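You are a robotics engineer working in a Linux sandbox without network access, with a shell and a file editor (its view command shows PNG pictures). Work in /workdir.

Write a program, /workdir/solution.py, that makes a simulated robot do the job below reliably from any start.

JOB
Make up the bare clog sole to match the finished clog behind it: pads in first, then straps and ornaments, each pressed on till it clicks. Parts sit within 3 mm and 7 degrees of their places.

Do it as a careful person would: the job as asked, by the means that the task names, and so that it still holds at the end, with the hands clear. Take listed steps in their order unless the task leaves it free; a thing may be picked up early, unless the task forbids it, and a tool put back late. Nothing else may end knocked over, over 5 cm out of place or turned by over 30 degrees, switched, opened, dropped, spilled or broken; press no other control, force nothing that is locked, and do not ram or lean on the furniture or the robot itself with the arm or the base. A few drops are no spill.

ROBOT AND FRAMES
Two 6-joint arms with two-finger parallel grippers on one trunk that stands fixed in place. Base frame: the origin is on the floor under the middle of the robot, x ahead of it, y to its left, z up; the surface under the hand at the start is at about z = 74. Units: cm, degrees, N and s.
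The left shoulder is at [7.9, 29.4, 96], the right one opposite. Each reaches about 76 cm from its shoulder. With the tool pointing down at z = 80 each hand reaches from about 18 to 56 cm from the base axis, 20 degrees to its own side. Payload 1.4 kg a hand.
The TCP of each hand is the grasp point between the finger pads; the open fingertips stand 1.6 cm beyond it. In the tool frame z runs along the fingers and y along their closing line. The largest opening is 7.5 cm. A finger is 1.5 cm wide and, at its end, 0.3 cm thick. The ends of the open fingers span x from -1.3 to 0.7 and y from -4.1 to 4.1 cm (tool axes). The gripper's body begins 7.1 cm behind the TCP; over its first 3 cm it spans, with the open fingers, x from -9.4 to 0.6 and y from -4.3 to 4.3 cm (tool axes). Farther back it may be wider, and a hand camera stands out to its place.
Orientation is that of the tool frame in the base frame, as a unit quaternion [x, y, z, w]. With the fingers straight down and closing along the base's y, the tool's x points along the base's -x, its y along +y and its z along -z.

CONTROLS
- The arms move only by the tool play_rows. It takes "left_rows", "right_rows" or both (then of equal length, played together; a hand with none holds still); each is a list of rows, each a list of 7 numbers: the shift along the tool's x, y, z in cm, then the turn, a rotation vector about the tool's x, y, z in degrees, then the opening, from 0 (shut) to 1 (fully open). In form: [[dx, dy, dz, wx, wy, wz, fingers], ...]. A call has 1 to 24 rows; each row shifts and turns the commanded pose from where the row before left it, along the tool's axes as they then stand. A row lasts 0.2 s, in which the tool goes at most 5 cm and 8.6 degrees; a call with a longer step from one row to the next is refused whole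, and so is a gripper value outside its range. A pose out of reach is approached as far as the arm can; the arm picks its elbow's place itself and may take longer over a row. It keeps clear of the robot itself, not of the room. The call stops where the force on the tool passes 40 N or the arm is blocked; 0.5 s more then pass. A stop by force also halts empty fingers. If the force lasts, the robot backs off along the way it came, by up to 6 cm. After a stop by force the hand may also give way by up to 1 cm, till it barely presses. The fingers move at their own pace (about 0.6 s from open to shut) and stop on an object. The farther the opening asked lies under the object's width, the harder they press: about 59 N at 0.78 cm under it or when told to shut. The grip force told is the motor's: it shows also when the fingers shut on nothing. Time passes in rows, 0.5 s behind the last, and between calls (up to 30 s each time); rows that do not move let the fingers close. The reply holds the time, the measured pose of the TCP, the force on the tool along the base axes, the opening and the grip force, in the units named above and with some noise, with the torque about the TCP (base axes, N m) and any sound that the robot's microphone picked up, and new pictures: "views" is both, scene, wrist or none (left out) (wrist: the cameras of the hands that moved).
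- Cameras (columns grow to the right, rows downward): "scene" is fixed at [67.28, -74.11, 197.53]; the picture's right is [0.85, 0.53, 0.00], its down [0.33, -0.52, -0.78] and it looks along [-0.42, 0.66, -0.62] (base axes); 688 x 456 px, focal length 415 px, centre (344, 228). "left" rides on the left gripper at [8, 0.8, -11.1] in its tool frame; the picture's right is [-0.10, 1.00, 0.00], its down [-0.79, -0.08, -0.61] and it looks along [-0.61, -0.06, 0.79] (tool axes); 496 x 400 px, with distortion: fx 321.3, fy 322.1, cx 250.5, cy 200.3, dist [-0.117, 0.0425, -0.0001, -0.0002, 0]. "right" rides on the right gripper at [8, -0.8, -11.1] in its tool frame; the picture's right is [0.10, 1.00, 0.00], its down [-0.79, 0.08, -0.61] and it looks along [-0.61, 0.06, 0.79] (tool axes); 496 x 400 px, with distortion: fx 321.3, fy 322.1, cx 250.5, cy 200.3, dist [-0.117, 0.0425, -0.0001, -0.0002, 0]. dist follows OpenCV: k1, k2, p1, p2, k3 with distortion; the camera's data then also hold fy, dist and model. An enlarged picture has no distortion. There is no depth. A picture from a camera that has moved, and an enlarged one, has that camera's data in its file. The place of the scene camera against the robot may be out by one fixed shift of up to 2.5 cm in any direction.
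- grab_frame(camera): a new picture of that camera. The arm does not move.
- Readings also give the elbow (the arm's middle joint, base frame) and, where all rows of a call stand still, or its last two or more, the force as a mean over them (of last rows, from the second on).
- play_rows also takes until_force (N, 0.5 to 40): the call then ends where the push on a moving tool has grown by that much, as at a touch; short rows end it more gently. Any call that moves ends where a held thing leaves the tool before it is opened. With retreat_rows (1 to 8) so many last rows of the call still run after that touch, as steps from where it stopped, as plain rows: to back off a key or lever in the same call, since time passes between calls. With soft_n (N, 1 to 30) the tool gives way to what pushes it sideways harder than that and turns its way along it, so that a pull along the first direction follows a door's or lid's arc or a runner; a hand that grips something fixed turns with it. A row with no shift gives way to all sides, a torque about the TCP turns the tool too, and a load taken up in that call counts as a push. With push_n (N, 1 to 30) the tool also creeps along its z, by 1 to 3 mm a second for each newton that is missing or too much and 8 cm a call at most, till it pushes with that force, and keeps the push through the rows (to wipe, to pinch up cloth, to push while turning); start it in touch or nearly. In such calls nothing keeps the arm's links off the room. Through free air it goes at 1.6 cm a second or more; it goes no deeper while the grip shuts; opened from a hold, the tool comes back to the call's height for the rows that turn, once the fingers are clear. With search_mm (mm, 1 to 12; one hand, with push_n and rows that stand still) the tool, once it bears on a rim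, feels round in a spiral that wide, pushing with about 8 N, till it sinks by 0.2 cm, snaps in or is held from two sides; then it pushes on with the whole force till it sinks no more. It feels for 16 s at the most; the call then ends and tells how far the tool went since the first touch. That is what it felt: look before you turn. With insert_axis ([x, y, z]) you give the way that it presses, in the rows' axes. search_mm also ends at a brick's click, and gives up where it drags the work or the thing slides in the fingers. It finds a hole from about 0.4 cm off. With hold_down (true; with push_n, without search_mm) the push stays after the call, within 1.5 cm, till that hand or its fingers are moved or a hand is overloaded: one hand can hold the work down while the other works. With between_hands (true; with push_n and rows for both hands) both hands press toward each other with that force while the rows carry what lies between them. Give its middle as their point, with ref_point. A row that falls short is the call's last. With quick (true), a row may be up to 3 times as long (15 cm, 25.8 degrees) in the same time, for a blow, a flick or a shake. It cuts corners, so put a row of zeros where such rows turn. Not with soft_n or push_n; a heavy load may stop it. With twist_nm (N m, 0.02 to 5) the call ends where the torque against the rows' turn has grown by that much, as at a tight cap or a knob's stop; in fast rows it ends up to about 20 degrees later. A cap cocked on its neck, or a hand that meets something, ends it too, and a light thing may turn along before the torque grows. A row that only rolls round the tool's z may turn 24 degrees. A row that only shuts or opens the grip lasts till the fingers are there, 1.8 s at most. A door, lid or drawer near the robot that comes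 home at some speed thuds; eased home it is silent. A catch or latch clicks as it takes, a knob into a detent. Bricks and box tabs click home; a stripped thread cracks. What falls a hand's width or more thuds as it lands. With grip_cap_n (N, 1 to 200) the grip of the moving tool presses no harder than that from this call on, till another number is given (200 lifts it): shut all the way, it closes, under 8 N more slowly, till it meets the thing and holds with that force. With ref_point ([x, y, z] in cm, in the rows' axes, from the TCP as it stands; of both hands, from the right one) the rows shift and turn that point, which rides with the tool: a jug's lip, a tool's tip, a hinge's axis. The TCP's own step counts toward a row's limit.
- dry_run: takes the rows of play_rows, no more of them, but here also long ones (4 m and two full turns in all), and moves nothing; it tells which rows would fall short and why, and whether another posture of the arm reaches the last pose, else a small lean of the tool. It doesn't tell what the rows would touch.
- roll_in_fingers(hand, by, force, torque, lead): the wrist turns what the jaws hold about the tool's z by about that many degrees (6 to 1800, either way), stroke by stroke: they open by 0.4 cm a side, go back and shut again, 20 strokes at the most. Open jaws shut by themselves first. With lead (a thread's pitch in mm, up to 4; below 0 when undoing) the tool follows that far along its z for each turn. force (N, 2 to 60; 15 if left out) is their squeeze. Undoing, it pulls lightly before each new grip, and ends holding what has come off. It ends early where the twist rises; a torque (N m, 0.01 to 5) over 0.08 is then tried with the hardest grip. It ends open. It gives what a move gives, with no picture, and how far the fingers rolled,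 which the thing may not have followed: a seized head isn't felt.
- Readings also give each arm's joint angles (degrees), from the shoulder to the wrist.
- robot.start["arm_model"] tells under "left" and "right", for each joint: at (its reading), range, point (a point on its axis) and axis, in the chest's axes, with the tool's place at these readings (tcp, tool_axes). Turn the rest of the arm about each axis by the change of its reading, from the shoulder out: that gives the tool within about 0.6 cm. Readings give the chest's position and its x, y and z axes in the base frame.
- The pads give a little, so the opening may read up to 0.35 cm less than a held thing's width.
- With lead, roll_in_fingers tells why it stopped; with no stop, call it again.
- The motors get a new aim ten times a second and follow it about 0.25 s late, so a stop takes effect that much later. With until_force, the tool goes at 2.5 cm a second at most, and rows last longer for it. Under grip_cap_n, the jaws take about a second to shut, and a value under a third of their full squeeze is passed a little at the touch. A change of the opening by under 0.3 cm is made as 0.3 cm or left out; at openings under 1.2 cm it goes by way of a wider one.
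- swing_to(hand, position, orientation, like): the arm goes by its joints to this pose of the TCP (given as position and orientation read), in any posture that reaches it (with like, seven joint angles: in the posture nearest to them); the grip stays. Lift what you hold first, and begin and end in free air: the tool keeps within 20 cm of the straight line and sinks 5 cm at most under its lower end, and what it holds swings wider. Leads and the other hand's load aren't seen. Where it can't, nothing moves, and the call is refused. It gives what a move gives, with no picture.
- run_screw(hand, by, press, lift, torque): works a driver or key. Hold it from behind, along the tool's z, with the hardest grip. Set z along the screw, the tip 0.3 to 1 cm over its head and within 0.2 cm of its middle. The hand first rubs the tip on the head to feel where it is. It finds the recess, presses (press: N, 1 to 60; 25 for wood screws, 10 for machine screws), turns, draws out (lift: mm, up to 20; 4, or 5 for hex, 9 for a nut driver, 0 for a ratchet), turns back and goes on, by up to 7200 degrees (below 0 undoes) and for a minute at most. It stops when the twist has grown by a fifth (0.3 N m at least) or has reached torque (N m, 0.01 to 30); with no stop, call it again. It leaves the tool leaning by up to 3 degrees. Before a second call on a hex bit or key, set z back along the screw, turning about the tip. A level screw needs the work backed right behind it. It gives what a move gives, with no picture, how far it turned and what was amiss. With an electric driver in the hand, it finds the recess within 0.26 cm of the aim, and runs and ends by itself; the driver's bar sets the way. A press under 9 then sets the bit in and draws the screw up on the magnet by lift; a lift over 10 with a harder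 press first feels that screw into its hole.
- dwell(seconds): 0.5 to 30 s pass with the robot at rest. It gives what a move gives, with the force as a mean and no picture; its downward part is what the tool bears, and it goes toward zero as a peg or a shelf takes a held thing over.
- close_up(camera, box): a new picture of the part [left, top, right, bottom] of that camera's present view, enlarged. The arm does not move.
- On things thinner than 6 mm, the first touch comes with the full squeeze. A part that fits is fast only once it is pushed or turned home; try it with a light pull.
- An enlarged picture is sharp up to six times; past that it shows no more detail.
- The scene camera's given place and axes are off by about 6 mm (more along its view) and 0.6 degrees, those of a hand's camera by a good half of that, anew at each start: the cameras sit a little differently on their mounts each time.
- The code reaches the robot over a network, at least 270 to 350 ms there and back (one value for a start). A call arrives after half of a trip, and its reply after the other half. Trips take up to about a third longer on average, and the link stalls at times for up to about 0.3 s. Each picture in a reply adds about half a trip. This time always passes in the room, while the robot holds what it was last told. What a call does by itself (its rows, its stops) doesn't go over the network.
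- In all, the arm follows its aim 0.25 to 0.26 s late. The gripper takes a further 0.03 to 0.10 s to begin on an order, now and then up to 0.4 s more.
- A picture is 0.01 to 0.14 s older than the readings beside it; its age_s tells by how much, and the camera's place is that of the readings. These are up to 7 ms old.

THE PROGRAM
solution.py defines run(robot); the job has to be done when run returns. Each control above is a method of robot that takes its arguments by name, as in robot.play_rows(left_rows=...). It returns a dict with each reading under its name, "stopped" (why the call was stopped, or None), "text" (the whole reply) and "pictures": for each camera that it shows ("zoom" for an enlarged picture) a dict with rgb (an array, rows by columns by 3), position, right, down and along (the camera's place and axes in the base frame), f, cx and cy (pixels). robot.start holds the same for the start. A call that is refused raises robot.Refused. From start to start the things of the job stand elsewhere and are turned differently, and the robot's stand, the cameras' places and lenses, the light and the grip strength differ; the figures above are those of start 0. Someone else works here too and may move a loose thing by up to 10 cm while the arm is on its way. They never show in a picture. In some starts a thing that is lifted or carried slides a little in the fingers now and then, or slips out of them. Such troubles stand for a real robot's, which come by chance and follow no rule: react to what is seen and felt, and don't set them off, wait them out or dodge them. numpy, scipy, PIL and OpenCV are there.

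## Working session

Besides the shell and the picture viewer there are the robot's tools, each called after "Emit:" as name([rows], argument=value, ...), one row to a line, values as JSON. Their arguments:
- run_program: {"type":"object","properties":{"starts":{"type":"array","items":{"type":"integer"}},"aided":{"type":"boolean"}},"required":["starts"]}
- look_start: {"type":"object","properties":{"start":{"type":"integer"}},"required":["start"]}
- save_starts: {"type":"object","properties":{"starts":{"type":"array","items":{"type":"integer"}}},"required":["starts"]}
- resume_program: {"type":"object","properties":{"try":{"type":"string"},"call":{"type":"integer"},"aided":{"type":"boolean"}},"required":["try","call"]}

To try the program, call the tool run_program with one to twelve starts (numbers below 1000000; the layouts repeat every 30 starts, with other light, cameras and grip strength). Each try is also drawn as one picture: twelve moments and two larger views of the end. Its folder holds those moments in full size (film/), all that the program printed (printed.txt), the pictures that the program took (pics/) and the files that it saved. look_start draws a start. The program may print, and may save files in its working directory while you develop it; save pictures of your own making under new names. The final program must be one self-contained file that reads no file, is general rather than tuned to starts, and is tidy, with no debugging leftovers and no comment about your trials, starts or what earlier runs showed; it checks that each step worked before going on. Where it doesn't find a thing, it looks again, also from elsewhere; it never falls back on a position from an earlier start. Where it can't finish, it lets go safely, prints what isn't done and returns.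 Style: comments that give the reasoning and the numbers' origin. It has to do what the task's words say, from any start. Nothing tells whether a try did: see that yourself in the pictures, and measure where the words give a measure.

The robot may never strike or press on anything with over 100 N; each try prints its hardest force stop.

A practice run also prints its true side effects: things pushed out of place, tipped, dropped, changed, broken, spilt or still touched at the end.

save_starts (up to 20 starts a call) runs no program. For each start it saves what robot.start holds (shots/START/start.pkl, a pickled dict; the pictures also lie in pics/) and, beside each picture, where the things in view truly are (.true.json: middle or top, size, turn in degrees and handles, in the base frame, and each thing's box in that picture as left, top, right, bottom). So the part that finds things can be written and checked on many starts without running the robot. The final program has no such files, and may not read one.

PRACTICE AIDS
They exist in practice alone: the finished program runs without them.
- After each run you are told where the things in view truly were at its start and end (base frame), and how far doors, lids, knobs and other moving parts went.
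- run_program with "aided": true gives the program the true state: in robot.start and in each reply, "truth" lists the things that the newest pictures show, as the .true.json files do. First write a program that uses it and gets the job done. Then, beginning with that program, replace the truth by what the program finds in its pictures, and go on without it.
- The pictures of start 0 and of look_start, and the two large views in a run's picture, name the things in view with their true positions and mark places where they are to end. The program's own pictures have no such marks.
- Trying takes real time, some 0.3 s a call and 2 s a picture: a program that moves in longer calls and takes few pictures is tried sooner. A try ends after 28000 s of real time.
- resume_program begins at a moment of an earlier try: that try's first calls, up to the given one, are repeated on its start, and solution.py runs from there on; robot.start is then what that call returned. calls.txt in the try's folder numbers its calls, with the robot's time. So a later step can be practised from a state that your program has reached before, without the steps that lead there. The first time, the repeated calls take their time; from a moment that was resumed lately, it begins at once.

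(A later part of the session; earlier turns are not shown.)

```bash
cd /workdir && cat src/g_survey.py src/e_find.py
```

```text
# ----------------------------------------------------------------------------- getting about and looking


class Survey:
    """Moves the hands through free air, and finds out with their cameras where everything is."""

    # Spots to look at, each seen with about 15 cm around it: first the middle of the mat, then its margins.
    SPOTS = [(44, 12), (30, 8), (58, 10), (56, 34), (42, 36), (28, 34), (28, -12), (42, -12), (56, -12),
             (68, -10), (56, -28), (40, -30), (24, -26), (20, 0), (20, 22), (24, 46), (42, 50), (60, 48),
             (70, 36), (68, 22), (66, 2)]

    def __init__(self, robot):
        self.arms = self.left, self.right = Arm(robot, "left"), Arm(robot, "right")
        self.bench = Bench()
        self.busy = list(self.arms)      # the arms that aren't parked
        self.sole_in_doubt = True

    def gaps(self, arm, q, opening=None):
        """How far the hand and its load would be from the known things, and above the ceiling."""
        balls = Fingers(max(arm.opening, opening or 0, arm.gap)).balls
        if arm.part:
            balls = np.vstack([balls, moved_balls(arm.held, part_balls(arm.part))])
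        balls = moved_balls(arm.tool(q), balls)
        return self.bench.clearance(balls, arm.part), (balls[:, 2] - balls[:, 3]).min() - self.bench.ceiling

    def way_up(self, arm, q, opening=None):
        """Angles that lead from these to above the ceiling.

        Backing out along the fingers keeps their place in the camera's view; where something is in
        the way of that, the hand goes straight up, and beyond its reach it raises the shoulder.
        """
        path = [q]
        while len(path) < 20:
            q = path[-1]
            tool, (gap, over) = arm.tool(q), self.gaps(arm, q, opening)
            if over > 1 and gap > 1.5:
                break
            steps = [arm.solve(goal, q, 1.0) for goal in (tool @ shift(z=-2), shift(z=2) @ tool)] + [q - (0, 2.5, 0, 0, 0, 0)]
            path.append(max((q for q in steps if q is not None), key=lambda q: min(self.gaps(arm, q, opening)[0], 1.5)))
        return path

    def go(self, arm, path, opening=None):
        arm.follow(path, opening)
        if arm.stopped:
            raise Setback("the arm was stopped on its way")

    def travel(self, arm, goal, opening=None):
        """Rise and go to these angles by the joints, with the shoulder raised as far as is needed to clear all."""
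        rise = self.way_up(arm, arm.q)
        if len(rise) > 1:
            self.go(arm, rise[1:])
        routes = [(arm.q + up, goal + up) for degrees in (0, 3, 6, 10, 15, 22) for up in [np.array([0, -degrees, 0, 0, 0, 0])]]
        # Close to the shoulder there is no room to raise it: there the hand goes round, 32 cm out and 22 up.
        routes += [(np.r_[arm.q[0], 10, 90, 80, 90, q6], np.r_[goal[0], 10, 90, 80, 90, goal[5]]) for q6 in (arm.q[5], goal[5])]
        best = (-np.inf, None)
        for route in routes:
            path = []
            for a, b in zip((arm.q, *route), (*route, goal)):
                way = difference(arm.tool(b), arm.tool(a))
                count = int(np.ceil(max(np.linalg.norm(way[:3]) / 3, np.abs(b - a).max() / 6.5)))
                path += [a + (b - a) * (i + 1) / count for i in range(count)]
            room = min(min(np.subtract(self.gaps(arm, q, opening), (1, 0))) - 5 * (not arm.allows(q, 0)) for q in path + [goal])
            best = max(best, (room, path), key=lambda option: option[0])
            if room > 0:
                break
        self.go(arm, best[1] + [goal], opening)

    def use(self, arm):
        """Only one arm is over the work at a time; the other waits beside its shoulder, 22 cm up."""
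        for other in self.busy:
            if other is not arm:
                self.travel(other, other.solve(shift(26, 1.37 * other.points[0, 1], BENCH_Z + 23) @ DOWN))
        self.busy = [arm] if arm else []

    def look(self, arm, point, distance, yaw=0, tilt=0, roll=0):
        """A picture with the point a little above the fingertips, from as near the wished angles as can be."""
        for _, more, lean_more, scale in sorted((abs(a) / 2 + abs(b) + 60 * abs(c - 1), a, b, c) for a in (0, -25, 25)
                                                for b in range(-24, 57, 8) for c in (1, 0.85, 1.2, 1.45)):
            tool = turn(z=arm.bearing(point)) @ turn(y=-tilt - lean_more) @ turn(x=roll) @ turn(z=yaw + more) @ DOWN
            tool = shift(*(point - apply(tool @ arm.mount, scale * distance * unit(np.array([0, -0.3, 1]))))) @ tool
            q = arm.solve(tool)
            if q is not None and tilt + lean_more < 45 and min(self.gaps(arm, q)) > 2:
                self.use(arm)
                self.travel(arm, q, None if arm.part else 0.5)
                shot = arm.shoot()
                self.bench.note_mat(shot)
                return shot
        return None

    def look_at(self, point, distance, yaw=0):
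        """As look, with the nearer arm if it can."""
        for arm in sorted(self.arms, key=lambda arm: np.linalg.norm(arm.points[0] - point) - 8 * (arm in self.busy)):
            shot = self.look(arm, point, distance, yaw)
            if shot:
                return shot
        return None

    def shots(self, spots, z=BENCH_Z, distance=32):
        for spot in spots:
            shot = self.look_at(np.array([*spot, z]), distance)
            if shot:
                yield shot

    def find_sole(self):
        sole = self.bench.sole
        spots = ([] if sole.pose is None else [sole.pose[:2, 3]]) + self.SPOTS
        for shot in self.shots(spots, BENCH_Z + SOLE_HEIGHT):
            fit = search_sole(sole, shot)
            if fit:
                self.sole_in_doubt = False
                return sole.put(fit.place)
        raise Setback("the sole is nowhere to be seen")

    def calibrate(self):
        """Show each camera its own fingers and the sole from seven sides."""
        sole, sightings, finger_fits = self.bench.sole, [], []
        for arm in sorted(self.arms, key=lambda arm: arm not in self.busy):
            for yaw, tilt, roll, distance in ((0, 0, 0, 28), (50, 10, 0, 28), (75, 25, 12, 28), (10, 30, 20, 36),
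                                              (-10, 30, -20, 28), (-75, 20, -12, 28), (-45, 0, 0, 34)):
                shot = self.look(arm, sole.pose[:3, 3], distance, yaw, tilt, roll)
                fit = shot and fit_near(sole, shot, sole.pose, (2, 1.5, 3, 4), (24, 16, 10, 6, 4, 3, 2))
                if shot and fit.score < 0.8:
                    fit = search_sole(sole, shot)
                if fit:
                    sightings.append((shot, fit))
                    sole.put(fit.place)
            finger_fits += [(arm, fit) for fit in self.see_fingers(arm)]
        if min(sum(shot.arm is arm for shot, _ in sightings) for arm in self.arms) < 4 or len(finger_fits) < 2:
            raise Setback("too few of the pictures could be made out")
        place, miss = calibrate(self.arms, sightings, finger_fits)
        sole.put(place)
        if miss > 0.35:      # good pictures agree within 0.2
            raise Setback("the pictures don't agree")
        return True

    def see_fingers(self, arm):
        """Fits of the fingers' outline. Wide open, their distance apart also tells how far away they are."""
        arm.set_fingers(FULL_OPENING)
        shot = arm.shoot()
        tool, spread = inv(arm.mount), (0.4, 0.4, 0.4, 0.3, 0.3, 0.3)
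        fit = Fit(shot.fingers, [(shot.view, shot.view.blank(), np.eye(4))], tool, tool, spread, (14, 10, 6, 4, 3, 2))
        if fit.score < 0.6:
            return []
        zoom = arm.zoom(shot, arm.tool()[:3, 3], 11)
        return [Fit(zoom.fingers, [(zoom.view, zoom.view.blank(), np.eye(4))], tool, tool, spread, (4, 3, 2), fit.pose)]

    def close_up(self, shot, part, place):
        return shot.arm.zoom(shot, apply(place, part.solid.points.mean(0)), 1.6 * np.ptp(part.solid.points, axis=0).max() + 3)

    def confirm(self, part, shot, place):
        """Refit a likely part in an enlarged picture; gives its pose if it fits well, and better than the other pad."""
        zoom, others = self.close_up(shot, part, place), self.bench.in_front(part, place, shot)
        rivals = [pad for pad in self.bench.pads if isinstance(part, Pad) and pad is not part and not pad.seated]
        fits = [fit_part(kind, zoom, place, (0.5, 0.2, 1, 10), (12, 8, 5, 3, 2), others) for kind in [part] + rivals]
        return fits[0].place if fits[0].merit > 0.45 and fits[0].merit >= max(fit.merit for fit in fits) else None

    def find_pattern(self, clog):
        """Find the finished clog behind the sole, by way of its red or its blue strap."""
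        x, y = self.bench.sole.pose[:2, 3]
        top = BENCH_Z + RISER[2] + SOLE_HEIGHT
        for shot in self.shots([(max(x + 18, 60) + a, y + b) for a in (0, 8, -8) for b in (0, -12, 12)], top):
            guesses = [fit.place @ turn(z=spin) @ inv(strap.seat) for strap in clog.parts[-2:] for spin in (0, 180)
                       for fit in search_part(strap, shot, top - strap.depth)[:1] if lean(fit.place) < 45]
            fits = [fit_near(clog, shot, guess, (1, 0.3, 1, 6), (12, 8, 6, 4, 3, 2)) for guess in guesses]
            fit = max(fits, key=lambda fit: fit.count, default=None)
            if fit and fit.score > 0.45 and fit.count > 50:
                return clog.put(fit.place)
        raise Setback("the finished clog is nowhere to be seen")

    def read_pattern(self):
        """Read off which strap of the finished clog carries the flower, and how that is turned."""
        bench = self.bench
        pads, straps, (*_, flower) = make_parts()
        clog, half = Sole(pads + straps), np.array(RISER) / 2
        for part in clog.parts:
            part.seated = True
        self.find_pattern(clog)
        bench.pattern = [Block(clog.pose, (-half[0], -half[1], -RISER[2] - SOLE_HEIGHT), (half[0], half[1], 0)),
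                         Block(clog.pose, (-0.5, -4.5, 0), (10.2, 4.5, 6.4))]
        bench.ceiling = BENCH_Z + CLOG_HEIGHT
        for distance, yaw in ((24, 0), (30, 30), (30, -30), (38, 0)):
            crown = apply(straps[1].pose, (0, 0, straps[1].height + 1))
            shot = self.look_at(crown, distance, yaw)
            if shot:
                clog.put(fit_near(clog, shot, clog.pose, (1, 0.5, 1, 3), (14, 10, 6, 4, 3, 2)).place)
                zoom = shot.arm.zoom(shot, crown, 13)
                fits = [(fit_part(flower, zoom, strap.pose @ shift(z=strap.height) @ turn(z=spin), (0.5, 0.4, 1, 15),
                                  (20, 12, 8, 5, 3, 2)), i) for i, strap in enumerate(straps) for spin in (0, 15, 30, 45)]
                fit, chosen = max(fits, key=lambda pair: pair[0].merit)
                if fit.merit > 0.4 and fit.shown > 0.9:
                    break
        else:
            raise Setback("the finished clog's ornaments can't be made out")
        *brass, flower = bench.ornaments
        for i, strap in enumerate(bench.straps):
            ornament = flower if i == chosen else brass.pop()
            ornament.strap, ornament.seat = strap, strap.seat @ shift(z=strap.height + 0.06)
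        # From this far the turn reads to about 3 degrees, so the nearest round angle is taken.
        flower.seat = flower.seat @ turn(z=round(wrap(heading(inv(clog.pose) @ fit.place), 60), -1))
        return True

    def missing(self):
        held = [arm.part for arm in self.arms]
        bench = self.bench      # the big parts come first, since they carry brass too
        return [part for part in bench.straps + bench.pads + bench.ornaments if part.pose is None and part not in held]

    def scan(self, shot):
        """Look in a picture for the parts whose place isn't known."""
        bench, sole = self.bench, self.bench.sole
        for part in self.missing():
            fits = search_part(part, shot, BENCH_Z, bench.known())[:3]
            if part.handled:
                floor = sole.pose[2, 3] - isinstance(part, Pad) * part.depth / 2
                fits = [fit for fit in search_part(part, shot, floor, bench.known(sole)) if sole.bears(fit.place)][:2] + fits
            for fit in fits:
                part.pose = self.confirm(part, shot, fit.place)
                if part.pose is not None:
                    break

    def has_gone(self, thing, colour, shot):
        """Whether a picture shows the place of a thing, but hardly any of its colour there or within 8 pixels."""
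        seen = inv(shot.camera) @ thing.pose
        points = apply(seen, thing.solid.points)
        if points[:, 2].min() < 6 or shot.view.holds(shot.view.project(points)).mean() < 0.7:
            return False
        drawn = thing.solid.paint(shot.view, seen, shot.view.blank())
        shown = drawn & (1 - shot.hidden(self.bench.in_front(thing, thing.pose, shot)))
        near = cv2.dilate(shown, np.ones((17, 17))) & (likeness(colour, shot.view.rgb) > 0.5)
        return shown.sum() > 0.6 * drawn.sum() and near.sum() < 0.15 * shown.sum()

    def update(self, shot):
        """Someone may have moved things: forget those that a picture shows to be gone, and look for them in it."""
        for part in self.bench.loose():
            if part.pose is not None and self.has_gone(part, part.colour, shot):
                part.lose(part.pose[:3, 3])
        self.scan(shot)

    def find_parts(self, wanted):
        """Look for the missing parts, first where they were last. Only `wanted` has to be found."""
        spots = [part.last for part in self.missing() if part.last is not None]
        shots = self.shots(spots + self.SPOTS * (wanted.pose is None))
        while self.missing() and (shot := next(shots, None)):
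            self.scan(shot)
        for part in self.missing():
            part.last = None
        if wanted.pose is None:
            raise Setback("it is nowhere to be seen")


# ----------------------------------------------------------------------------- finding things

WORK_AREA = np.array([(12.0, -42.0), (88.0, 60.0)])      # what the two arms can reach of the bench


def fit_near(thing, shot, place, spread, reaches, others=()):
    """Refine a thing's pose from a guess in the base frame. The fit's `place` is the result there.

    The spread is given along the level, along the vertical, about the level and about the vertical.
    """
    to_camera, spread = inv(shot.camera), np.repeat(spread, (2, 1, 2, 1))
    fit = Fit(thing, [shot.sight(others=others)], to_camera @ place, to_camera, spread, reaches)
    fit.place = shot.camera @ fit.pose
    return fit


def search_sole(sole, shot):
    """Find the sole anywhere in a picture: match its shape from above, then fit the best matches."""
    cell, corner, half = 0.5, np.array([0.0, -45.0]), 30
    x, y = np.meshgrid(corner[0] + cell * np.arange(200), corner[1] + cell * np.arange(230))
    points = apply(inv(shot.camera), np.stack([x, y, np.full_like(x, BENCH_Z + SOLE_HEIGHT)], -1))
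    pixels = shot.view.project(points)
    seen = (shot.view.holds(pixels, 1) & (np.linalg.norm(points[..., :2], axis=-1) < 1.2 * points[..., 2])
            & (sample(shot.hidden(), pixels) == 0)).astype(np.float32)
    colours = sample(shot.view.rgb, pixels)
    wood, mat = likeness("wood", colours) * seen, likeness("mat", colours) * seen
    inner = np.zeros((2 * half + 1, 2 * half + 1), np.float32)
    cv2.fillPoly(inner, [np.round(SOLE_OUTLINE / cell + half).astype(np.int32)], 1)
    around = cv2.dilate(inner, cv2.getStructuringElement(cv2.MORPH_ELLIPSE, (9, 9))) - inner
    matches = []
    for yaw in range(0, 180, 6):
        spin = cv2.getRotationMatrix2D((half, half), -yaw, 1)
        inside, ring = (cv2.warpAffine(m, spin, m.shape) for m in (inner, around))
        for flip in (1, -1):     # wood inside and mat around count for it, their opposites against it
            match = (cv2.matchTemplate(2 * wood - seen, inside[::flip, ::flip].copy(), cv2.TM_CCORR)
                     + cv2.matchTemplate(mat - 1.5 * wood, ring[::flip, ::flip].copy(), cv2.TM_CCORR))
            _, value, _, spot = cv2.minMaxLoc(match)
            matches.append((value, yaw + 90 - 90 * flip, corner + cell * (np.array(spot) + half)))
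    best, tried = None, []
    for _, yaw, spot in sorted(matches, key=lambda m: -m[0]):
        if len(tried) < 5 and not any(abs(wrap(yaw - a)) < 15 and np.linalg.norm(spot - b) < 4 for a, b in tried):
            tried.append((yaw, spot))
            guess = shift(*spot, BENCH_Z + SOLE_HEIGHT) @ turn(z=yaw)
            fit = fit_near(sole, shot, guess, (3, 1.5, 3, 10), (12, 8, 6, 4, 3, 2))
            on_bench = fit.place[2, 3] < guess[2, 3] + 0.6 * RISER[2]      # and so not the finished clog
            if on_bench and fit.score > 0.75 and fit.count > (best.count if best else 80):
                best = fit
                if best.score > 0.9:
                    break
    return best


def colour_mask(shot, colour):
    """Where the picture has a colour, with stitches filled in and thin fringes taken away."""
    mask, block = (likeness(colour, shot.view.rgb) > 0.5).astype(np.uint8), np.ones((3, 3))
    return cv2.morphologyEx(cv2.morphologyEx(mask, cv2.MORPH_CLOSE, block), cv2.MORPH_OPEN, block)


def fit_part(part, shot, place, spread, reaches, others=()):
    """As fit_near. `merit` also asks that the colour fills the outline and ends there; `shown` is the share in sight."""
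    fit = fit_near(part, shot, place, spread, reaches, others)
    free = 1 - shot.hidden(others, 1)
    drawn = part.solid.paint(shot.view, fit.pose, shot.view.blank())
    border = int(0.4 * shot.view.focal[0] / max(fit.pose[2, 3], 5)) + 1
    coloured = colour_mask(shot, part.colour) & free & cv2.dilate(drawn, np.ones((2 * border + 1,) * 2))
    inside = shot.view.holds(shot.view.project(apply(fit.pose, part.solid.points)), 0).mean()
    fit.shown = inside * (drawn & free).sum() / max(drawn.sum(), 1)
    face = part.face.paint(shot.view, fit.pose, shot.view.blank()) & free
    fit.cover = (face & coloured).sum() / max((face | coloured & (1 - drawn)).sum(), 1)
    fit.merit = fit.score * fit.cover
    return fit


def match_patch(part, shot, patch, floor, others):
    """The best fit of a part resting at height `floor` to a patch of its colour, or None.

    Every rest and heading is drawn over the patch; the two that cover it best are refined.
    """
    view, camera = shot.view, shot.camera
    to_camera, free = inv(camera), 1 - shot.hidden(others, 1)

    def drawn(place):
        return part.solid.paint(view, to_camera @ place, view.blank()) & free

    def ground(mask, z):
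        moments = cv2.moments(mask)
        ray = camera[:3, :3] @ view.rays(np.array([moments["m10"], moments["m01"]]) / max(moments["m00"], 1))
        return camera[:3, 3] + ray * (z - camera[2, 3]) / min(ray[2], -0.05)

    guesses, area = [], np.count_nonzero(patch)
    for rest in part.rests:
        middle = apply(rest, part.solid.points.mean(0))
        spot = ground(patch, floor + middle[2])
        if not (WORK_AREA[0] < spot[:2]).all() or not (spot[:2] < WORK_AREA[1]).all():
            return None
        for yaw in range(0, part.symmetry if lean(rest) < 45 else 360, 15):
            place = shift(*spot) @ turn(z=yaw) @ shift(*-middle) @ rest
            mask = drawn(place)
            if not 0.15 < np.count_nonzero(mask) / area < 6:
                break
            place = shift(*(spot - ground(mask, spot[2]))) @ place
            mask = drawn(place)
            guesses.append((np.count_nonzero(mask & patch) / np.count_nonzero(mask | patch), place))
    fits = [fit_part(part, shot, place, (1, 0.15, 0.5, 15), (6, 4, 3, 2), others)
            for cover, place in sorted(guesses, key=lambda g: -g[0])[:2] if cover > 0.45]
    return max(fits, key=lambda fit: fit.merit, default=None)


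def search_part(part, shot, floor, others=()):
    """Likely places of a part resting at height `floor`, best first. Known things (`others`) are left out."""
    mask = colour_mask(shot, part.colour) & (1 - shot.hidden(others, 1))
    count, labels, stats, _ = cv2.connectedComponentsWithStats(mask)
    fits = [match_patch(part, shot, (labels == i).astype(np.uint8), floor, others)
            for i in range(1, count) if stats[i, 4] > 40]
    return sorted((fit for fit in fits if fit and fit.merit > 0.35 and fit.shown > 0.6), key=lambda fit: -fit.merit)
```

```bash
cd /workdir && cat src/c_models.py src/b_vision.py
```

```text
# ----------------------------------------------------------------------------- the clog
# All sizes were measured by fitting these same models to close-ups taken from several sides.

BENCH_Z = 74.0
SOLE_HEIGHT, CLOG_HEIGHT = 3.4, 9.6
RISER = (28.0, 12.5, 4.0)          # the block that the finished clog stands on
PLAY = 0.05                        # between a part and the wall of its slot or recess
# The sole's frame lies in its flat top, x towards the toe.
SOLE_OUTLINE = np.array([
    (12.68, 0.26), (12.58, 1.45), (12.27, 2.17), (11.71, 2.75), (10.44, 3.56), (9.06, 4.15), (7.7, 4.47),
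    (4.93, 4.84), (3.64, 4.68), (1.89, 4.31), (-1.39, 3.42), (-3.0, 3.03), (-5.34, 3.04), (-6.94, 2.97),
    (-8.53, 2.83), (-10.45, 2.31), (-11.28, 1.94), (-12.01, 1.41), (-12.33, 0.79), (-12.43, -0.1),
    (-12.34, -0.99), (-11.96, -1.68), (-11.33, -2.16), (-9.78, -2.83), (-8.74, -3.16), (-7.46, -3.36),
    (-6.17, -3.49), (-2.97, -3.65), (-0.24, -4.23), (1.63, -4.57), (3.31, -4.81), (5.0, -4.9),
    (7.54, -4.34), (8.97, -3.91), (10.58, -3.1), (11.79, -2.21), (12.24, -1.68), (12.58, -0.97)])
LYING = shift(z=1.0) @ turn(y=90)  # a strap on its side, its crown towards x


def level_rim(outline, z, gap, hole=False):
    """Points along a closed anticlockwise outline, and at each the direction away from the material."""
    points, ahead = along_line(np.vstack([outline, outline[:1]]), gap)
    outward = ahead[:, ::-1] * ((-1, 1) if hole else (1, -1))
    return np.c_[points, np.full(len(points), z)], np.c_[outward, np.zeros(len(points))]


def faces_camera(points, outward, seen_at):
    return (unit(inv(seen_at)[:3, 3] - points) * outward).sum(1)


class Part:
    """A loose part. Its frame lies in the middle of its underside, z up."""

    rests = (np.eye(4),)              # the ways in which it can lie on a level surface
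    depth = 0.0                       # how far it goes in, from the first touch to its seat
    caught = 0.0                      # once it has sunk this far, it has found the hole

    def __init__(self, name, colour, solid, seat, symmetry):
        self.name, self.colour, self.solid = name, colour, solid
        self.face = solid             # what of it always shows its colour
        self.seat = seat              # its place in the sole's frame
        self.symmetry = symmetry      # a turn about z after which it looks the same
        self.height = solid.points[:, 2].max()
        self.boxes = [(solid.points.min(0), solid.points.max(0))]
        self.pose = None              # where it is known to be, in the base frame
        self.last = None              # where it was before it went missing
        self.handled = False          # once it has been in the fingers, it may turn up on the sole too
        self.seated = self.done = False

    def lose(self, spot):
        self.pose, self.last, self.seated, self.done = None, spot[:2], False, False

    def paint(self, view, seen_at, mask):
        return self.solid.paint(view, seen_at, mask)

    def look_for(self, cues, seen_at):
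        cues.floor = self.depth + 0.1 if self.seated else -np.inf
        cues.outline(self.solid, seen_at, self.colour)


class Pad(Part):
    """An oval 0.8 thick. In the finished clog it stands 0.2 to 0.3 proud of the sole."""

    depth, caught = 0.6, 0.28

    def __init__(self, name, length, width, x, y):
        self.edge = ellipse(length / 2, width / 2)
        self.length, self.width, self.rim = length, width, level_rim(self.edge, 0.8, 0.2)
        super().__init__(name, "pad", Solid.prism(self.edge, [(0, 1), (0.8, 1)]), shift(x, y, -self.depth), 180)

    def holes(self):
        return [self.edge + PLAY * unit(self.edge) + self.seat[:2, 3]]

    def look_for(self, cues, seen_at):
        """Besides the outline, the near edge of its top, which is lighter than its side."""
        super().look_for(cues, seen_at)
        points, outward = self.rim
        near = faces_camera(points, outward, seen_at) > 0.1
        cues.rim(points[near], outward[near], seen_at, "pad")


class Strap(Part):
    """A rigid arch, 2 wide (x) and 0.4 thick: two straight legs under a slightly squared half ellipse."""

    rests = (np.eye(4), LYING)
    width, depth, caught = 2.0, 1.0, 0.5

    def __init__(self, colour, half_span, leg, rise, x, y):
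        self.half_span, self.leg, self.rise = half_span, leg, rise
        middle, outward = self.arch(np.linspace(0, 180, 25))
        middle = np.vstack([(half_span, 0), (half_span, 0.17), middle, (-half_span, 0.17), (-half_span, 0)])
        outward = np.vstack([(1, 0), (1, 0), outward, (-1, 0), (-1, 0)])
        section = np.array([(1, .155), (.955, .2), (-.955, .2), (-1, .155),
                            (-1, -.155), (-.955, -.2), (.955, -.2), (1, -.155)])
        taper = np.r_[0.5, np.ones(len(middle) - 2), 0.5]      # the feet are chamfered
        rings = [np.c_[section[:, 0], m + k * section[:, 1:] * o] for m, o, k in zip(middle, outward, taper)]
        super().__init__(colour + " strap", colour, Solid(rings), shift(x, y, -self.depth), 180)
        # The brass stud for an ornament, and its washer.
        self.stud = Solid.prism(ellipse(0.3, 0.3, 12), [(self.height, 2), (self.height + 0.1, 1), (self.height + 0.55, 1)])
        self.boxes[0][1][2] += 0.55
        # Two rows of 25 stitches, 0.75 to either side and evenly spread over the arch's angle.
        middle, outward = self.arch(np.linspace(5, 175, 25))
        self.stitches = np.vstack([np.c_[np.full(25, side), middle + 0.22 * outward] for side in (-0.752, 0.752)])
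        self.stitch_normals = np.tile(np.c_[np.zeros(25), outward], (2, 1))

    def arch(self, angles):
        """Points (y, z) on the arch's middle line, and its outward normals."""
        cos, sin, power = np.cos(np.radians(angles)), np.maximum(np.sin(np.radians(angles)), 1e-9), 0.82
        return (np.c_[self.half_span * cos, self.leg + self.rise * sin ** power],
                unit(np.c_[self.rise * power * sin ** (power - 1) * cos, self.half_span * sin]))

    def holes(self):
        corners = np.array([(1, 1), (-1, 1), (-1, -1), (1, -1)]) * (1 + PLAY, 0.2 + PLAY)
        return [corners + self.seat[:2, 3] + (0, side * self.half_span) for side in (-1, 1)]

    def paint(self, view, seen_at, mask):
        return self.stud.paint(view, seen_at, super().paint(view, seen_at, mask))

    def look_for(self, cues, seen_at):
        others = cues.hidden
        cues.hidden = others | cv2.dilate(self.stud.paint(cues.view, seen_at, cues.view.blank()), np.ones((5, 5)))
        super().look_for(cues, seen_at)
        seen = apply(seen_at, self.stitches)
        # Stitches count once the outline has settled, if they face the camera and show as separate specks.
        if cues.reach <= 4 and cues.view.focal[0] / seen_at[2, 3] > 22:
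            facing = (unit(seen) * (self.stitch_normals @ seen_at[:3, :3].T)).sum(1) < -0.3
            cues.dots(self.stitches[facing], cues.view.project(seen[facing]))
        cues.hidden = others


class Ornament(Part):
    """A button 0.8 high with a low dome on top and a socket for a strap's stud below."""

    depth, caught = 0.5, 0.25

    def __init__(self, name, colour, edge, width, symmetry):
        self.width = width
        super().__init__(name, colour, Solid.prism(edge, [(0, 1), (0.8, 1)]), None, symmetry)
        self.rim, self.dome = level_rim(edge, 0.8, 0.1), level_rim(ellipse(0.485, 0.485), 0.8, 0.2, hole=True)
        self.face, self.strap = Solid.prism(edge, [(0.75, 1), (0.8, 1)]), None

    def look_for(self, cues, seen_at):
        """Only its flat top shows well: that is brighter than its sides and its dome."""
        points, outward = self.rim
        near = faces_camera(points, outward, seen_at) > 0
        cues.rim(points[near], outward[near], seen_at, "bright")
        cues.rim(points[~near], outward[~near], seen_at, "bright", plain=False)
        cues.rim(*self.dome, seen_at, "bright", noise=2.0)


def make_parts():
    """The pads, the straps from the lowest to the highest, and the ornaments."""
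    angle = np.linspace(0, 2 * np.pi, 72, endpoint=False)
    petals = ellipse(1, 1, 72) * (1.158 + 0.34 * np.abs(np.sin(3 * angle)))[:, None]
    pads = [Pad("long pad", 6.2, 4.0, 5.343, 0.087), Pad("round pad", 5.0, 4.2, -7.885, -0.212)]
    straps = [Strap("yellow", 2.983, 1.44, 2.25, 8.746, 0.16), Strap("red", 3.995, 1.5, 3.285, 4.944, 0.0),
              Strap("blue", 3.355, 1.58, 4.41, 1.144, -0.22)]
    ornaments = [Ornament("brass ornament", "yellow", ellipse(0.855, 0.855, 32), 1.7, 30) for _ in range(2)]
    return pads, straps, ornaments + [Ornament("flower ornament", "white", petals, 2.7, 60)]


class Sole:
    """A sole with whatever is already seated on it."""

    def __init__(self, parts):
        self.parts = parts
        self.pose = None
        self.solid = Solid.prism(SOLE_OUTLINE, [(-SOLE_HEIGHT, 1), (0, 1)])
        self.boxes = [(np.array([x0, -y, -SOLE_HEIGHT]), np.array([x1, y, 0]))
                      for x0, x1, y in ((-12.5, -1.5, 3.7), (-1.5, 10, 4.9), (10, 12.7, 3.6))]
        self.outline = level_rim(SOLE_OUTLINE, 0, 0.4)
        self.rims = {part: [np.concatenate(k) for k in zip(*(level_rim(h, 0, 0.25, True) for h in part.holes()))]
                     for part in parts if not isinstance(part, Ornament)}

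    def bears(self, place):
        return cv2.pointPolygonTest(SOLE_OUTLINE.astype(np.float32), tuple((inv(self.pose) @ place)[:2, 3]), False) > 0

    def put(self, place):
        self.pose = place
        for part in self.parts:
            if part.seated:
                part.pose = place @ part.seat

    def paint(self, view, seen_at, mask):
        return self.solid.paint(view, seen_at, mask)

    def look_for(self, cues, seen_at):
        others, covered = cues.hidden, cues.view.blank()
        standing = [part for part in self.parts if part.seated and not isinstance(part, Pad)]
        # Ornaments hide straps, and a strap those that are farther from the camera.
        for part in sorted(standing, key=lambda part: (isinstance(part, Strap),
                                                       np.linalg.norm(apply(seen_at @ part.seat, (0, 0, 3))))):
            if isinstance(part, Strap):
                cues.seat = part.seat
                part.look_for(cues, seen_at @ part.seat)
                cues.seat, cues.floor = np.eye(4), -np.inf
            cues.hidden = others | cv2.dilate(part.paint(cues.view, seen_at @ part.seat, covered), np.ones((7, 7)))
        cues.rim(*self.outline, seen_at, "wood", noise=1.5)
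        for part, rim in self.rims.items():
            if not part.seated:
                cues.rim(*rim, seen_at, "wood")
        cues.hidden = others


# ----------------------------------------------------------------------------- pictures


class View:
    """One picture with its lens. Points are given in the camera's frame (right, down, along)."""

    def __init__(self, picture):
        self.rgb = cv2.GaussianBlur(picture["rgb"].astype(np.float32), (0, 0), 0.6)
        self.focal = np.array([picture["f"], picture.get("fy", picture["f"])])
        self.centre = np.array([picture["cx"], picture["cy"]])
        self.k1, self.k2 = picture["dist"][:2] if "dist" in picture else (0.0, 0.0)
        self.size = np.array(self.rgb.shape[1::-1])
        self.dots = None

    def project(self, points):
        flat = points[..., :2] / np.maximum(points[..., 2:], 1.0)
        r2 = np.minimum((flat ** 2).sum(-1, keepdims=True), 1.5)   # the lens model ends at the corners
        return self.centre + self.focal * flat * (1 + self.k1 * r2 + self.k2 * r2 ** 2)

    def rays(self, pixels):
        seen = flat = (np.asarray(pixels, float) - self.centre) / self.focal
        for _ in range(6):
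            r2 = (flat ** 2).sum(-1, keepdims=True)
            flat = seen / (1 + self.k1 * r2 + self.k2 * r2 ** 2)
        return np.concatenate([flat, np.ones_like(flat[..., :1])], -1)

    def holds(self, pixels, margin=4):
        return ((pixels > margin) & (pixels < self.size - 1 - margin)).all(-1)

    def blank(self):
        return np.zeros(self.rgb.shape[:2], np.uint8)

    def bright_dots(self):
        """Centres of the small pale specks in the picture: the straps' stitches."""
        if self.dots is None:
            pale = self.rgb.min(2)
            speck = cv2.morphologyEx(pale, cv2.MORPH_TOPHAT, np.ones((13, 13)))
            half = cv2.dilate(speck, np.ones((7, 7))) / 2
            _, labels, stats, _ = cv2.connectedComponentsWithStats(((speck > half) & (half > 8)).astype(np.uint8))
            weight = (speck - half + 1).ravel()
            sums = [np.bincount(labels.ravel(), weight * k)[1:]
                    for k in (*np.indices(pale.shape).reshape(2, -1)[::-1], 1)]
            sized = (stats[1:, 4] >= 3) & (stats[1:, 4] < 300)
            self.dots = (np.c_[sums[0], sums[1]] / sums[2][:, None])[sized]
        return self.dots


def sample(image, pixels):
    """Bilinear samples of an image at an array of pixels of any shape."""
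    if pixels.size == 0:
        return np.zeros(pixels.shape[:-1] + image.shape[2:], image.dtype)
    grid = pixels.astype(np.float32).reshape(-1, pixels.shape[-2], 2)
    out = cv2.remap(image, grid, None, cv2.INTER_LINEAR, borderMode=cv2.BORDER_REPLICATE)
    return out.reshape(pixels.shape[:-1] + image.shape[2:])


def likeness(colour, rgb):
    """How much pixels look like a material, 0 to 1.

    The tests use differences over the sum of the channels, which shade and exposure leave alone;
    each limit lies about midway between the material and the mat or wood that it is seen against.
    """
    r, g, b = np.moveaxis(rgb, -1, 0)
    total = r + g + b + 30
    warm, sunny = (r - g) / total, (g - b) / total
    if colour == "mat":
        margin = np.minimum(-warm - 0.035, sunny + 0.035)
    elif colour == "wood":
        margin = np.minimum(np.minimum(warm - 0.015, sunny - 0.02), (total - 230) / 1500)
    elif colour == "pad":
        margin = np.minimum(np.minimum(warm - sunny - 0.05, 0.16 + 2 * sunny - warm), (520 - total) / 1500)
    elif colour == "red":
        margin = warm - 2 * np.abs(sunny) - 0.12
    elif colour == "blue":
        margin = np.minimum(-sunny - 0.07, -warm - sunny - 0.13)
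    elif colour == "yellow":
        margin = np.minimum(np.minimum(sunny - warm - 0.01, warm + 0.025), sunny - 0.035)
    elif colour == "white":
        margin = np.minimum((np.minimum(r, b) - 105) / 900, 0.075 - np.abs(warm) - np.abs(sunny))
    elif colour == "bright":
        margin = np.minimum(warm + 0.04, (r - 60) / 900)
    else:       # the dark grey fingers
        margin = np.minimum(warm + 0.05, (330 - total) / 1500)
    return 1 / (1 + np.exp(np.clip(-50 * margin, -30, 30)))


def find_edges(view, pixels, normals, reach, colour, plain=False):
    """Where, along each outward normal, the material ends: offsets in pixels, and which were found.

    A plain edge is one where the material only has to get darker (a rim of the wooden sole).
    Colour picks the edge; its place is the peak of the plain gradient, which has no bias.
    """
    offsets = np.arange(-reach - 3, reach + 3.01, 0.5)
    line = pixels[:, None] + normals[:, None] * offsets[None, :, None]
    sideways = normals[:, None, ::-1] * (1, -1)
    strip = sum(sample(view.rgb, line + k * sideways) for k in (-1, 0, 1)) / 3
    alike, fall = likeness(colour, strip), strip[:, 4:-8] - strip[:, 8:-4]
    if plain:
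        slope, trust = fall.sum(2) / 1.7, alike[:, :-12]
    else:
        slope, trust = np.linalg.norm(fall, axis=2), alike[:, :-12] * (1 - 0.6 * alike[:, 12:])
    offsets, i = offsets[6:-6], np.arange(len(pixels))
    best = np.sqrt(np.maximum(slope, 0)) * trust * np.exp(-0.5 * (offsets / reach) ** 2)
    k = np.clip(best.argmax(1), 1, len(offsets) - 2)
    trusted = trust[i, k] > 0.25
    for _ in range(3):
        k = np.clip(k + np.sign(slope[i, k + 1] - slope[i, k - 1]).astype(int)
                    * (np.maximum(slope[i, k + 1], slope[i, k - 1]) > slope[i, k]), 1, len(offsets) - 2)
    before, peak, after = slope[i, k - 1], slope[i, k], slope[i, k + 1]
    fraction = np.clip(0.5 * (before - after) / np.minimum(before - 2 * peak + after, -1e-6), -1, 1)
    return offsets[k] + 0.5 * fraction, trusted & (peak > 6) & (peak >= before) & (peak >= after)


class Solid:
    """A closed surface through a stack of rings, for outlines and for what it hides."""

    def __init__(self, rings):
        rings = np.asarray(rings, float)
        caps = np.repeat(rings.mean(1, keepdims=True), rings.shape[1], 1)
        rings = np.concatenate([caps[:1], rings, caps[-1:]])
        self.points = rings.reshape(-1, 3)
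        here = np.arange(len(self.points)).reshape(rings.shape[:2])
        beside = np.roll(here, -1, 1)
        self.faces = np.stack([here[:-1], beside[:-1], beside[1:], here[1:]], -1).reshape(-1, 4)
        corners = self.points[self.faces]
        self.middles = corners.mean(1)
        normals = np.cross(corners[:, 2] - corners[:, 0], corners[:, 3] - corners[:, 1])
        self.normals = unit(normals) * np.sign((normals * self.middles).sum())
        face = here[:-1]
        # Each edge: its two points, then the two faces that meet in it.
        self.edges = np.concatenate([
            np.stack([here[1:-1], beside[1:-1], face[:-1], face[1:]], -1).reshape(-1, 4),
            np.stack([here[1:-2], here[2:-1], face[1:-1], np.roll(face, 1, 1)[1:-1]], -1).reshape(-1, 4)])

    @classmethod
    def prism(cls, outline, levels):
        """An outline drawn up through (height, scale) levels."""
        return cls([np.c_[outline * scale, np.full(len(outline), z)] for z, scale in levels])

    def facing(self, seen_at):
        return ((self.middles - inv(seen_at)[:3, 3]) * self.normals).sum(1) < 0

    def paint(self, view, seen_at, mask):
        pixels = np.round(view.project(apply(seen_at, self.points)) * 16).astype(np.int32)
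        for corners in pixels[self.faces[self.facing(seen_at)]]:
            cv2.fillConvexPoly(mask, corners, 1, cv2.LINE_8, 4)
        return mask

    def outline(self, view, seen_at):
        """Points on the outline every 5 pixels: on the solid, in the picture, and their outward normals."""
        facing = self.facing(seen_at)
        edges = self.edges[facing[self.edges[:, 2]] != facing[self.edges[:, 3]]]
        pixels = view.project(apply(seen_at, self.points))
        pieces = pixels[edges[:, 1]] - pixels[edges[:, 0]]
        ends = np.r_[0, np.cumsum(np.linalg.norm(pieces, axis=1))]
        at = np.arange(1, ends[-1], np.clip(ends[-1] / 60, 1, 5))
        i = np.searchsorted(ends, at) - 1
        share = ((at - ends[i]) / np.diff(ends)[i])[:, None]
        edges = edges[i]
        points = self.points[edges[:, 0]] * (1 - share) + self.points[edges[:, 1]] * share
        pixels = view.project(apply(seen_at, points))
        bulge = points + 0.01 * (self.normals[edges[:, 2]] + self.normals[edges[:, 3]])
        normals = unit(pieces[i])[:, ::-1] * (1, -1)
        normals *= np.sign(((view.project(apply(seen_at, bulge)) - pixels) * normals).sum(1))[:, None]
        return points, pixels, normals


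class Cues:
    """What a picture says about a model: points on it, each seen so far off along a direction."""

    def __init__(self, view, hidden, reach):
        self.view, self.hidden, self.reach = view, hidden, reach
        self.rows, self.wanted = np.zeros((0, 8)), 0
        self.seat = np.eye(4)    # while a seated part adds its cues to the sole's: its place there
        self.floor = -np.inf     # below this height a seated part is inside the sole

    def in_sight(self, points, pixels):
        return self.view.holds(pixels) & (sample(self.hidden, pixels) == 0) & (points[:, 2] > self.floor)

    def edges(self, points, pixels, normals, colour, plain=False, noise=1.0):
        keep = self.in_sight(points, pixels)
        if keep.any():
            points, pixels, normals = points[keep], pixels[keep], normals[keep]
            offsets, found = find_edges(self.view, pixels, normals, self.reach, colour, plain)
            self.add(points[found], (pixels + normals * offsets[:, None])[found], normals[found], noise)
            self.wanted += len(points)

    def outline(self, solid, seen_at, colour, noise=1.0):
        points, pixels, normals = solid.outline(self.view, seen_at)
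        outer = sample(solid.paint(self.view, seen_at, self.view.blank()), pixels + 2.5 * normals) == 0
        self.edges(points[outer], pixels[outer], normals[outer], colour, noise=noise)

    def rim(self, points, outward, seen_at, colour, plain=True, noise=1.0):
        """An edge of a level face; `outward` lies in the face and points away from its material."""
        pixels = self.view.project(apply(seen_at, points))
        ahead = self.view.project(apply(seen_at, points + 0.01 * np.cross(outward, (0, 0, 1)))) - pixels
        normals = unit(ahead)[:, ::-1] * (1, -1)
        beyond = self.view.project(apply(seen_at, points + 0.01 * outward)) - pixels
        self.edges(points, pixels, normals * np.sign((normals * beyond).sum(1))[:, None], colour, plain, noise)

    def dots(self, points, pixels):
        """Stitches: each takes the nearest speck, and fixes both image axes."""
        specks = self.view.bright_dots()
        keep = self.in_sight(points, pixels)
        if len(specks) and keep.any():
            gaps = np.linalg.norm(pixels[keep, None] - specks, axis=2)
            near = gaps.min(1) < self.reach
            for axis in np.eye(2):
                self.add(points[keep][near], specks[gaps.argmin(1)[near]], np.tile(axis, (near.sum(), 1)), 0.35)
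            self.wanted += 2 * keep.sum()

    def add(self, points, pixels, normals, noise):
        self.rows = np.vstack([self.rows, np.c_[apply(self.seat, points), pixels, normals, np.full(len(points), noise)]])

    def misses(self, seen_at):
        """For each cue: by how many pixels the model misses it, its noise, and the miss's slopes for a step of the model."""
        points, pixels, normals, noise = np.split(self.rows, (3, 5, 7), axis=1)
        seen = apply(seen_at, points)
        pull = normals * self.view.focal / seen[:, 2:]
        pull = np.c_[pull, -(pull * seen[:, :2]).sum(1) / seen[:, 2]] @ seen_at[:3, :3]
        return np.c_[((self.view.project(seen) - pixels) * normals).sum(1), noise, pull, np.radians(np.cross(points, pull))]


class Fit:
    """A model's pose, refined from a guess on one picture or more.

    Each sight is a view, its mask of what is hidden, and the pose in the camera's frame of the frame that
    the guess is given in. `spread` says how far the guess may be off, along and about `axes`; it keeps
    whatever the pictures can't tell near the guess. `score` is the share of the visible features that
    were found where the result puts them, and `count` their number.
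    """

    def __init__(self, model, sights, guess, axes, spread, reaches, start=None):
        self.pose = guess if start is None else start
        turned = np.kron(np.eye(2), guess[:3, :3].T @ axes[:3, :3]) / spread
        stiffness = turned @ turned.T
        for reach in reaches:
            self.score, self.count = 0.0, 0
            found = [(Cues(view, hidden, reach), frame) for view, hidden, frame in sights]
            for cues, frame in found:
                model.look_for(cues, frame @ self.pose)
            if sum(len(cues.rows) for cues, _ in found) < 10:
                return
            for _ in range(4):
                rows = np.vstack([cues.misses(frame @ self.pose) for cues, frame in found])
                miss, noise, slopes = rows[:, 0], rows[:, 1], rows[:, 2:]
                # Cauchy weights drop false edges; a wide search makes all of them less certain.
                scale = max(0.6, reach / 4)
                weight = 1 / (1 + (miss / scale) ** 2) / (noise * scale * 2) ** 2
                drift = unstep(inv(guess) @ self.pose)
                change = np.linalg.solve(slopes.T * weight @ slopes + stiffness,
                                         slopes.T @ (weight * miss) + stiffness @ drift)
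                self.pose = self.pose @ step(-change)
            self.count = int((np.abs(miss) < 1.3).sum())
            self.score = self.count / sum(cues.wanted for cues, _ in found)
```

```bash
cd /workdir && cat sm.sh && cat hooks.py | head -120 && ls runs | tail -30
```

```text
#!/bin/sh
# short summary of runs
for r in "$@"; do echo "== $r"; grep -E "calib|PATTERN|MOVE|PRINT|IN |PRESS|TOUCH|LIFT|MEASURE|GONE|EXC|missing|TEXT" runs/$r/log.txt | grep -v "heard: snap" | sed -E 's/ [0-9]+s\]/]/; s/scores.*vs/vs/; s/ornament//; s/ +/ /g' | cut -c1-150; done
def _cal(r, arms, sightings, ff):
    say('calib miss %.2f' % r[1], 'n', len(sightings), 'scores', [round(f.score, 2) for _, f in sightings], 'fing', [round(f.score, 2) for _, f in ff], vs_truth(DEV.job.bench.sole, r[0]))
    for a in arms: say('   ', a.side, a.offsets, a.foot, unstep(inv(a.given_mount) @ a.mount))
hook(globals(), 'calibrate', _cal)
hook(Survey, '__init__', lambda r, s, robot: setattr(DEV, 'job', s))
hook(Survey, 'read_pattern', lambda r, s: say('PATTERN', s.bench.pattern[0].pose[:3, 3], '%.1f' % heading(s.bench.pattern[0].pose), [(o.name[:3], o.strap.name[:3], round(float(heading(o.seat)), 1)) for o in s.bench.ornaments]))
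hook(Survey, 'confirm', lambda r, s, part, shot, place: say('  confirm', part.name, place[:3, 3], 'REJECTED' if r is None else 'lean %.0f ' % lean(r) + vs_truth(part, r)))
hook(Survey, 'find_parts', lambda r, s, wanted: s.missing() and say('find_parts missing', [p.name for p in s.missing()]))
hook(Survey, 'find_sole', lambda r, s: say('find_sole', s.bench.sole.pose[:3, 3], '%.1f' % heading(s.bench.sole.pose)))
hook(Survey, 'has_gone', lambda r, s, thing, colour, shot: r and say('GONE', getattr(thing, 'name', 'sole')))
hook(Planner, 'next_move', lambda m, s, part: say('MOVE', part.name, part.pose[:2, 3], 'lean %.0f' % lean(part.pose), m.arm.side, 'tilt %.0f' % (180 - lean(part.pose @ m.grasp.tool)), 'width', m.grasp.width, 'home' if m.kind == 'seat' else m.kind + ' to %s lean %.0f' % (m.to[:2, 3], lean(m.to))))
hook(Job, 'see_held', lambda r, s, arm, *a: say('  held gap %.2f' % arm.gap, unstep(arm.held @ DEV.grasp.tool), 'score %.2f' % r.score, vs_truth(arm.part, arm.tool() @ arm.held)))
hook(Job, 'feel_height', lambda r, s, arm, part, *a: say('  felt z %.2f seen %.2f' % (part.pose[2, 3], DEV.z0)), lambda s, arm, part, *a: setattr(DEV, 'z0', part.pose[2, 3]))
hook(Job, 'come_over', before=lambda s, part, move, *a: setattr(DEV, 'grasp', move.grasp))
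hook(Job, 'see_sole', lambda r, s, *a: say('  sole', s.bench.sole.pose[:3, 3], '%.1f score %.2f' % (heading(s.bench.sole.pose), DEV.lastfit.score), vs_truth(s.bench.sole, s.bench.sole.pose)))
hook(Job, 'offset', lambda r, s, arm, seat: say('    off', r, 'load %.1f' % arm.load))
hook(Job, 'feel_in', lambda r, s, arm, seat: say('IN', arm.part.name, r, 'steps', DEV.n - DEV.n0), lambda s, arm, seat: setattr(DEV, 'n0', DEV.n))
hook(Job, 'gauge', lambda r, s, pad: say('MEASURE', pad.name, None if r is None else unstep(r), 'score %.2f' % DEV.lastfit.score, vs_truth(pad, pad.pose)))
hook(Job, 'let_go', before=lambda s, arm, opening: say('  let go, load %.1f gap %.2f' % (arm.load, arm.gap)))
hook(Fit, '__init__', lambda r, s, *a, **k: setattr(DEV, 'lastfit', s))
hook(Arm, 'touch_down', lambda r, arm, far: say('  touch_down', r, 'load %.1f' % arm.load, 'clicked' if arm.clicked else ''))
hook(Arm, "settle_at", lambda r, arm, goal: say("  settle", r, "steps", DEV.n - DEV.n2, difference(arm.tool(), goal)), lambda *a: setattr(DEV, "n2", DEV.n))
def _press(r, arm, point, hardest):
    say('PRESS', [round(d[arm.side + '_wrist_force'][2]) for nm, _, d in DEV.replies[DEV.n1 + 1:]], 'CLICK' if arm.clicked else 'no click', 'STOPPED' if arm.stopped else '')
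hook(Arm, 'press', _press, lambda *a: setattr(DEV, 'n1', DEV.n))
_print = print
def print(*a):
    if not DEV.replay: _print('[%d]' % DEV.n, *a)
    LOG.append('[%d %.0fs] PRINT ' % (DEV.n, DEV.t) + ' '.join(str(x) for x in a))
    if DEV.replay: _print(LOG[-1])
def say(*a):
    LOG.append('[%d %.0fs] ' % (DEV.n, DEV.t) + ' '.join(str(x) for x in a))
    if DEV.replay: _print(LOG[-1])
hook(Arm, 'set_fingers', lambda r, arm, o: o == 0 and say('  gripped gap %.2f of %.2f' % (arm.gap, DEV.grasp.width)))
hook(Job, 'touch', before=lambda s, arm, part, grasp: say('TOUCH', arm.side, 'tilt %.0f' % (180 - lean(part.pose @ grasp.tool)), 'q', arm.q))
hook(Job, 'lift_off', lambda r, s, arm, g: say('LIFT off ok'))
024_start25
025_start19
026_start13
026_start19
026_start21
026_start25
027_start13
028_start13
028_start19
028_start25
029_start36
029_start37
029_start38
029_start40
029_start44
029_start45
030_start35
030_start39
030_start46
030_start48
030_start50
030_start51
030_start52
030_start53
030_start56
030_start57
030_start58
030_start59
031_start16
032_start16
```

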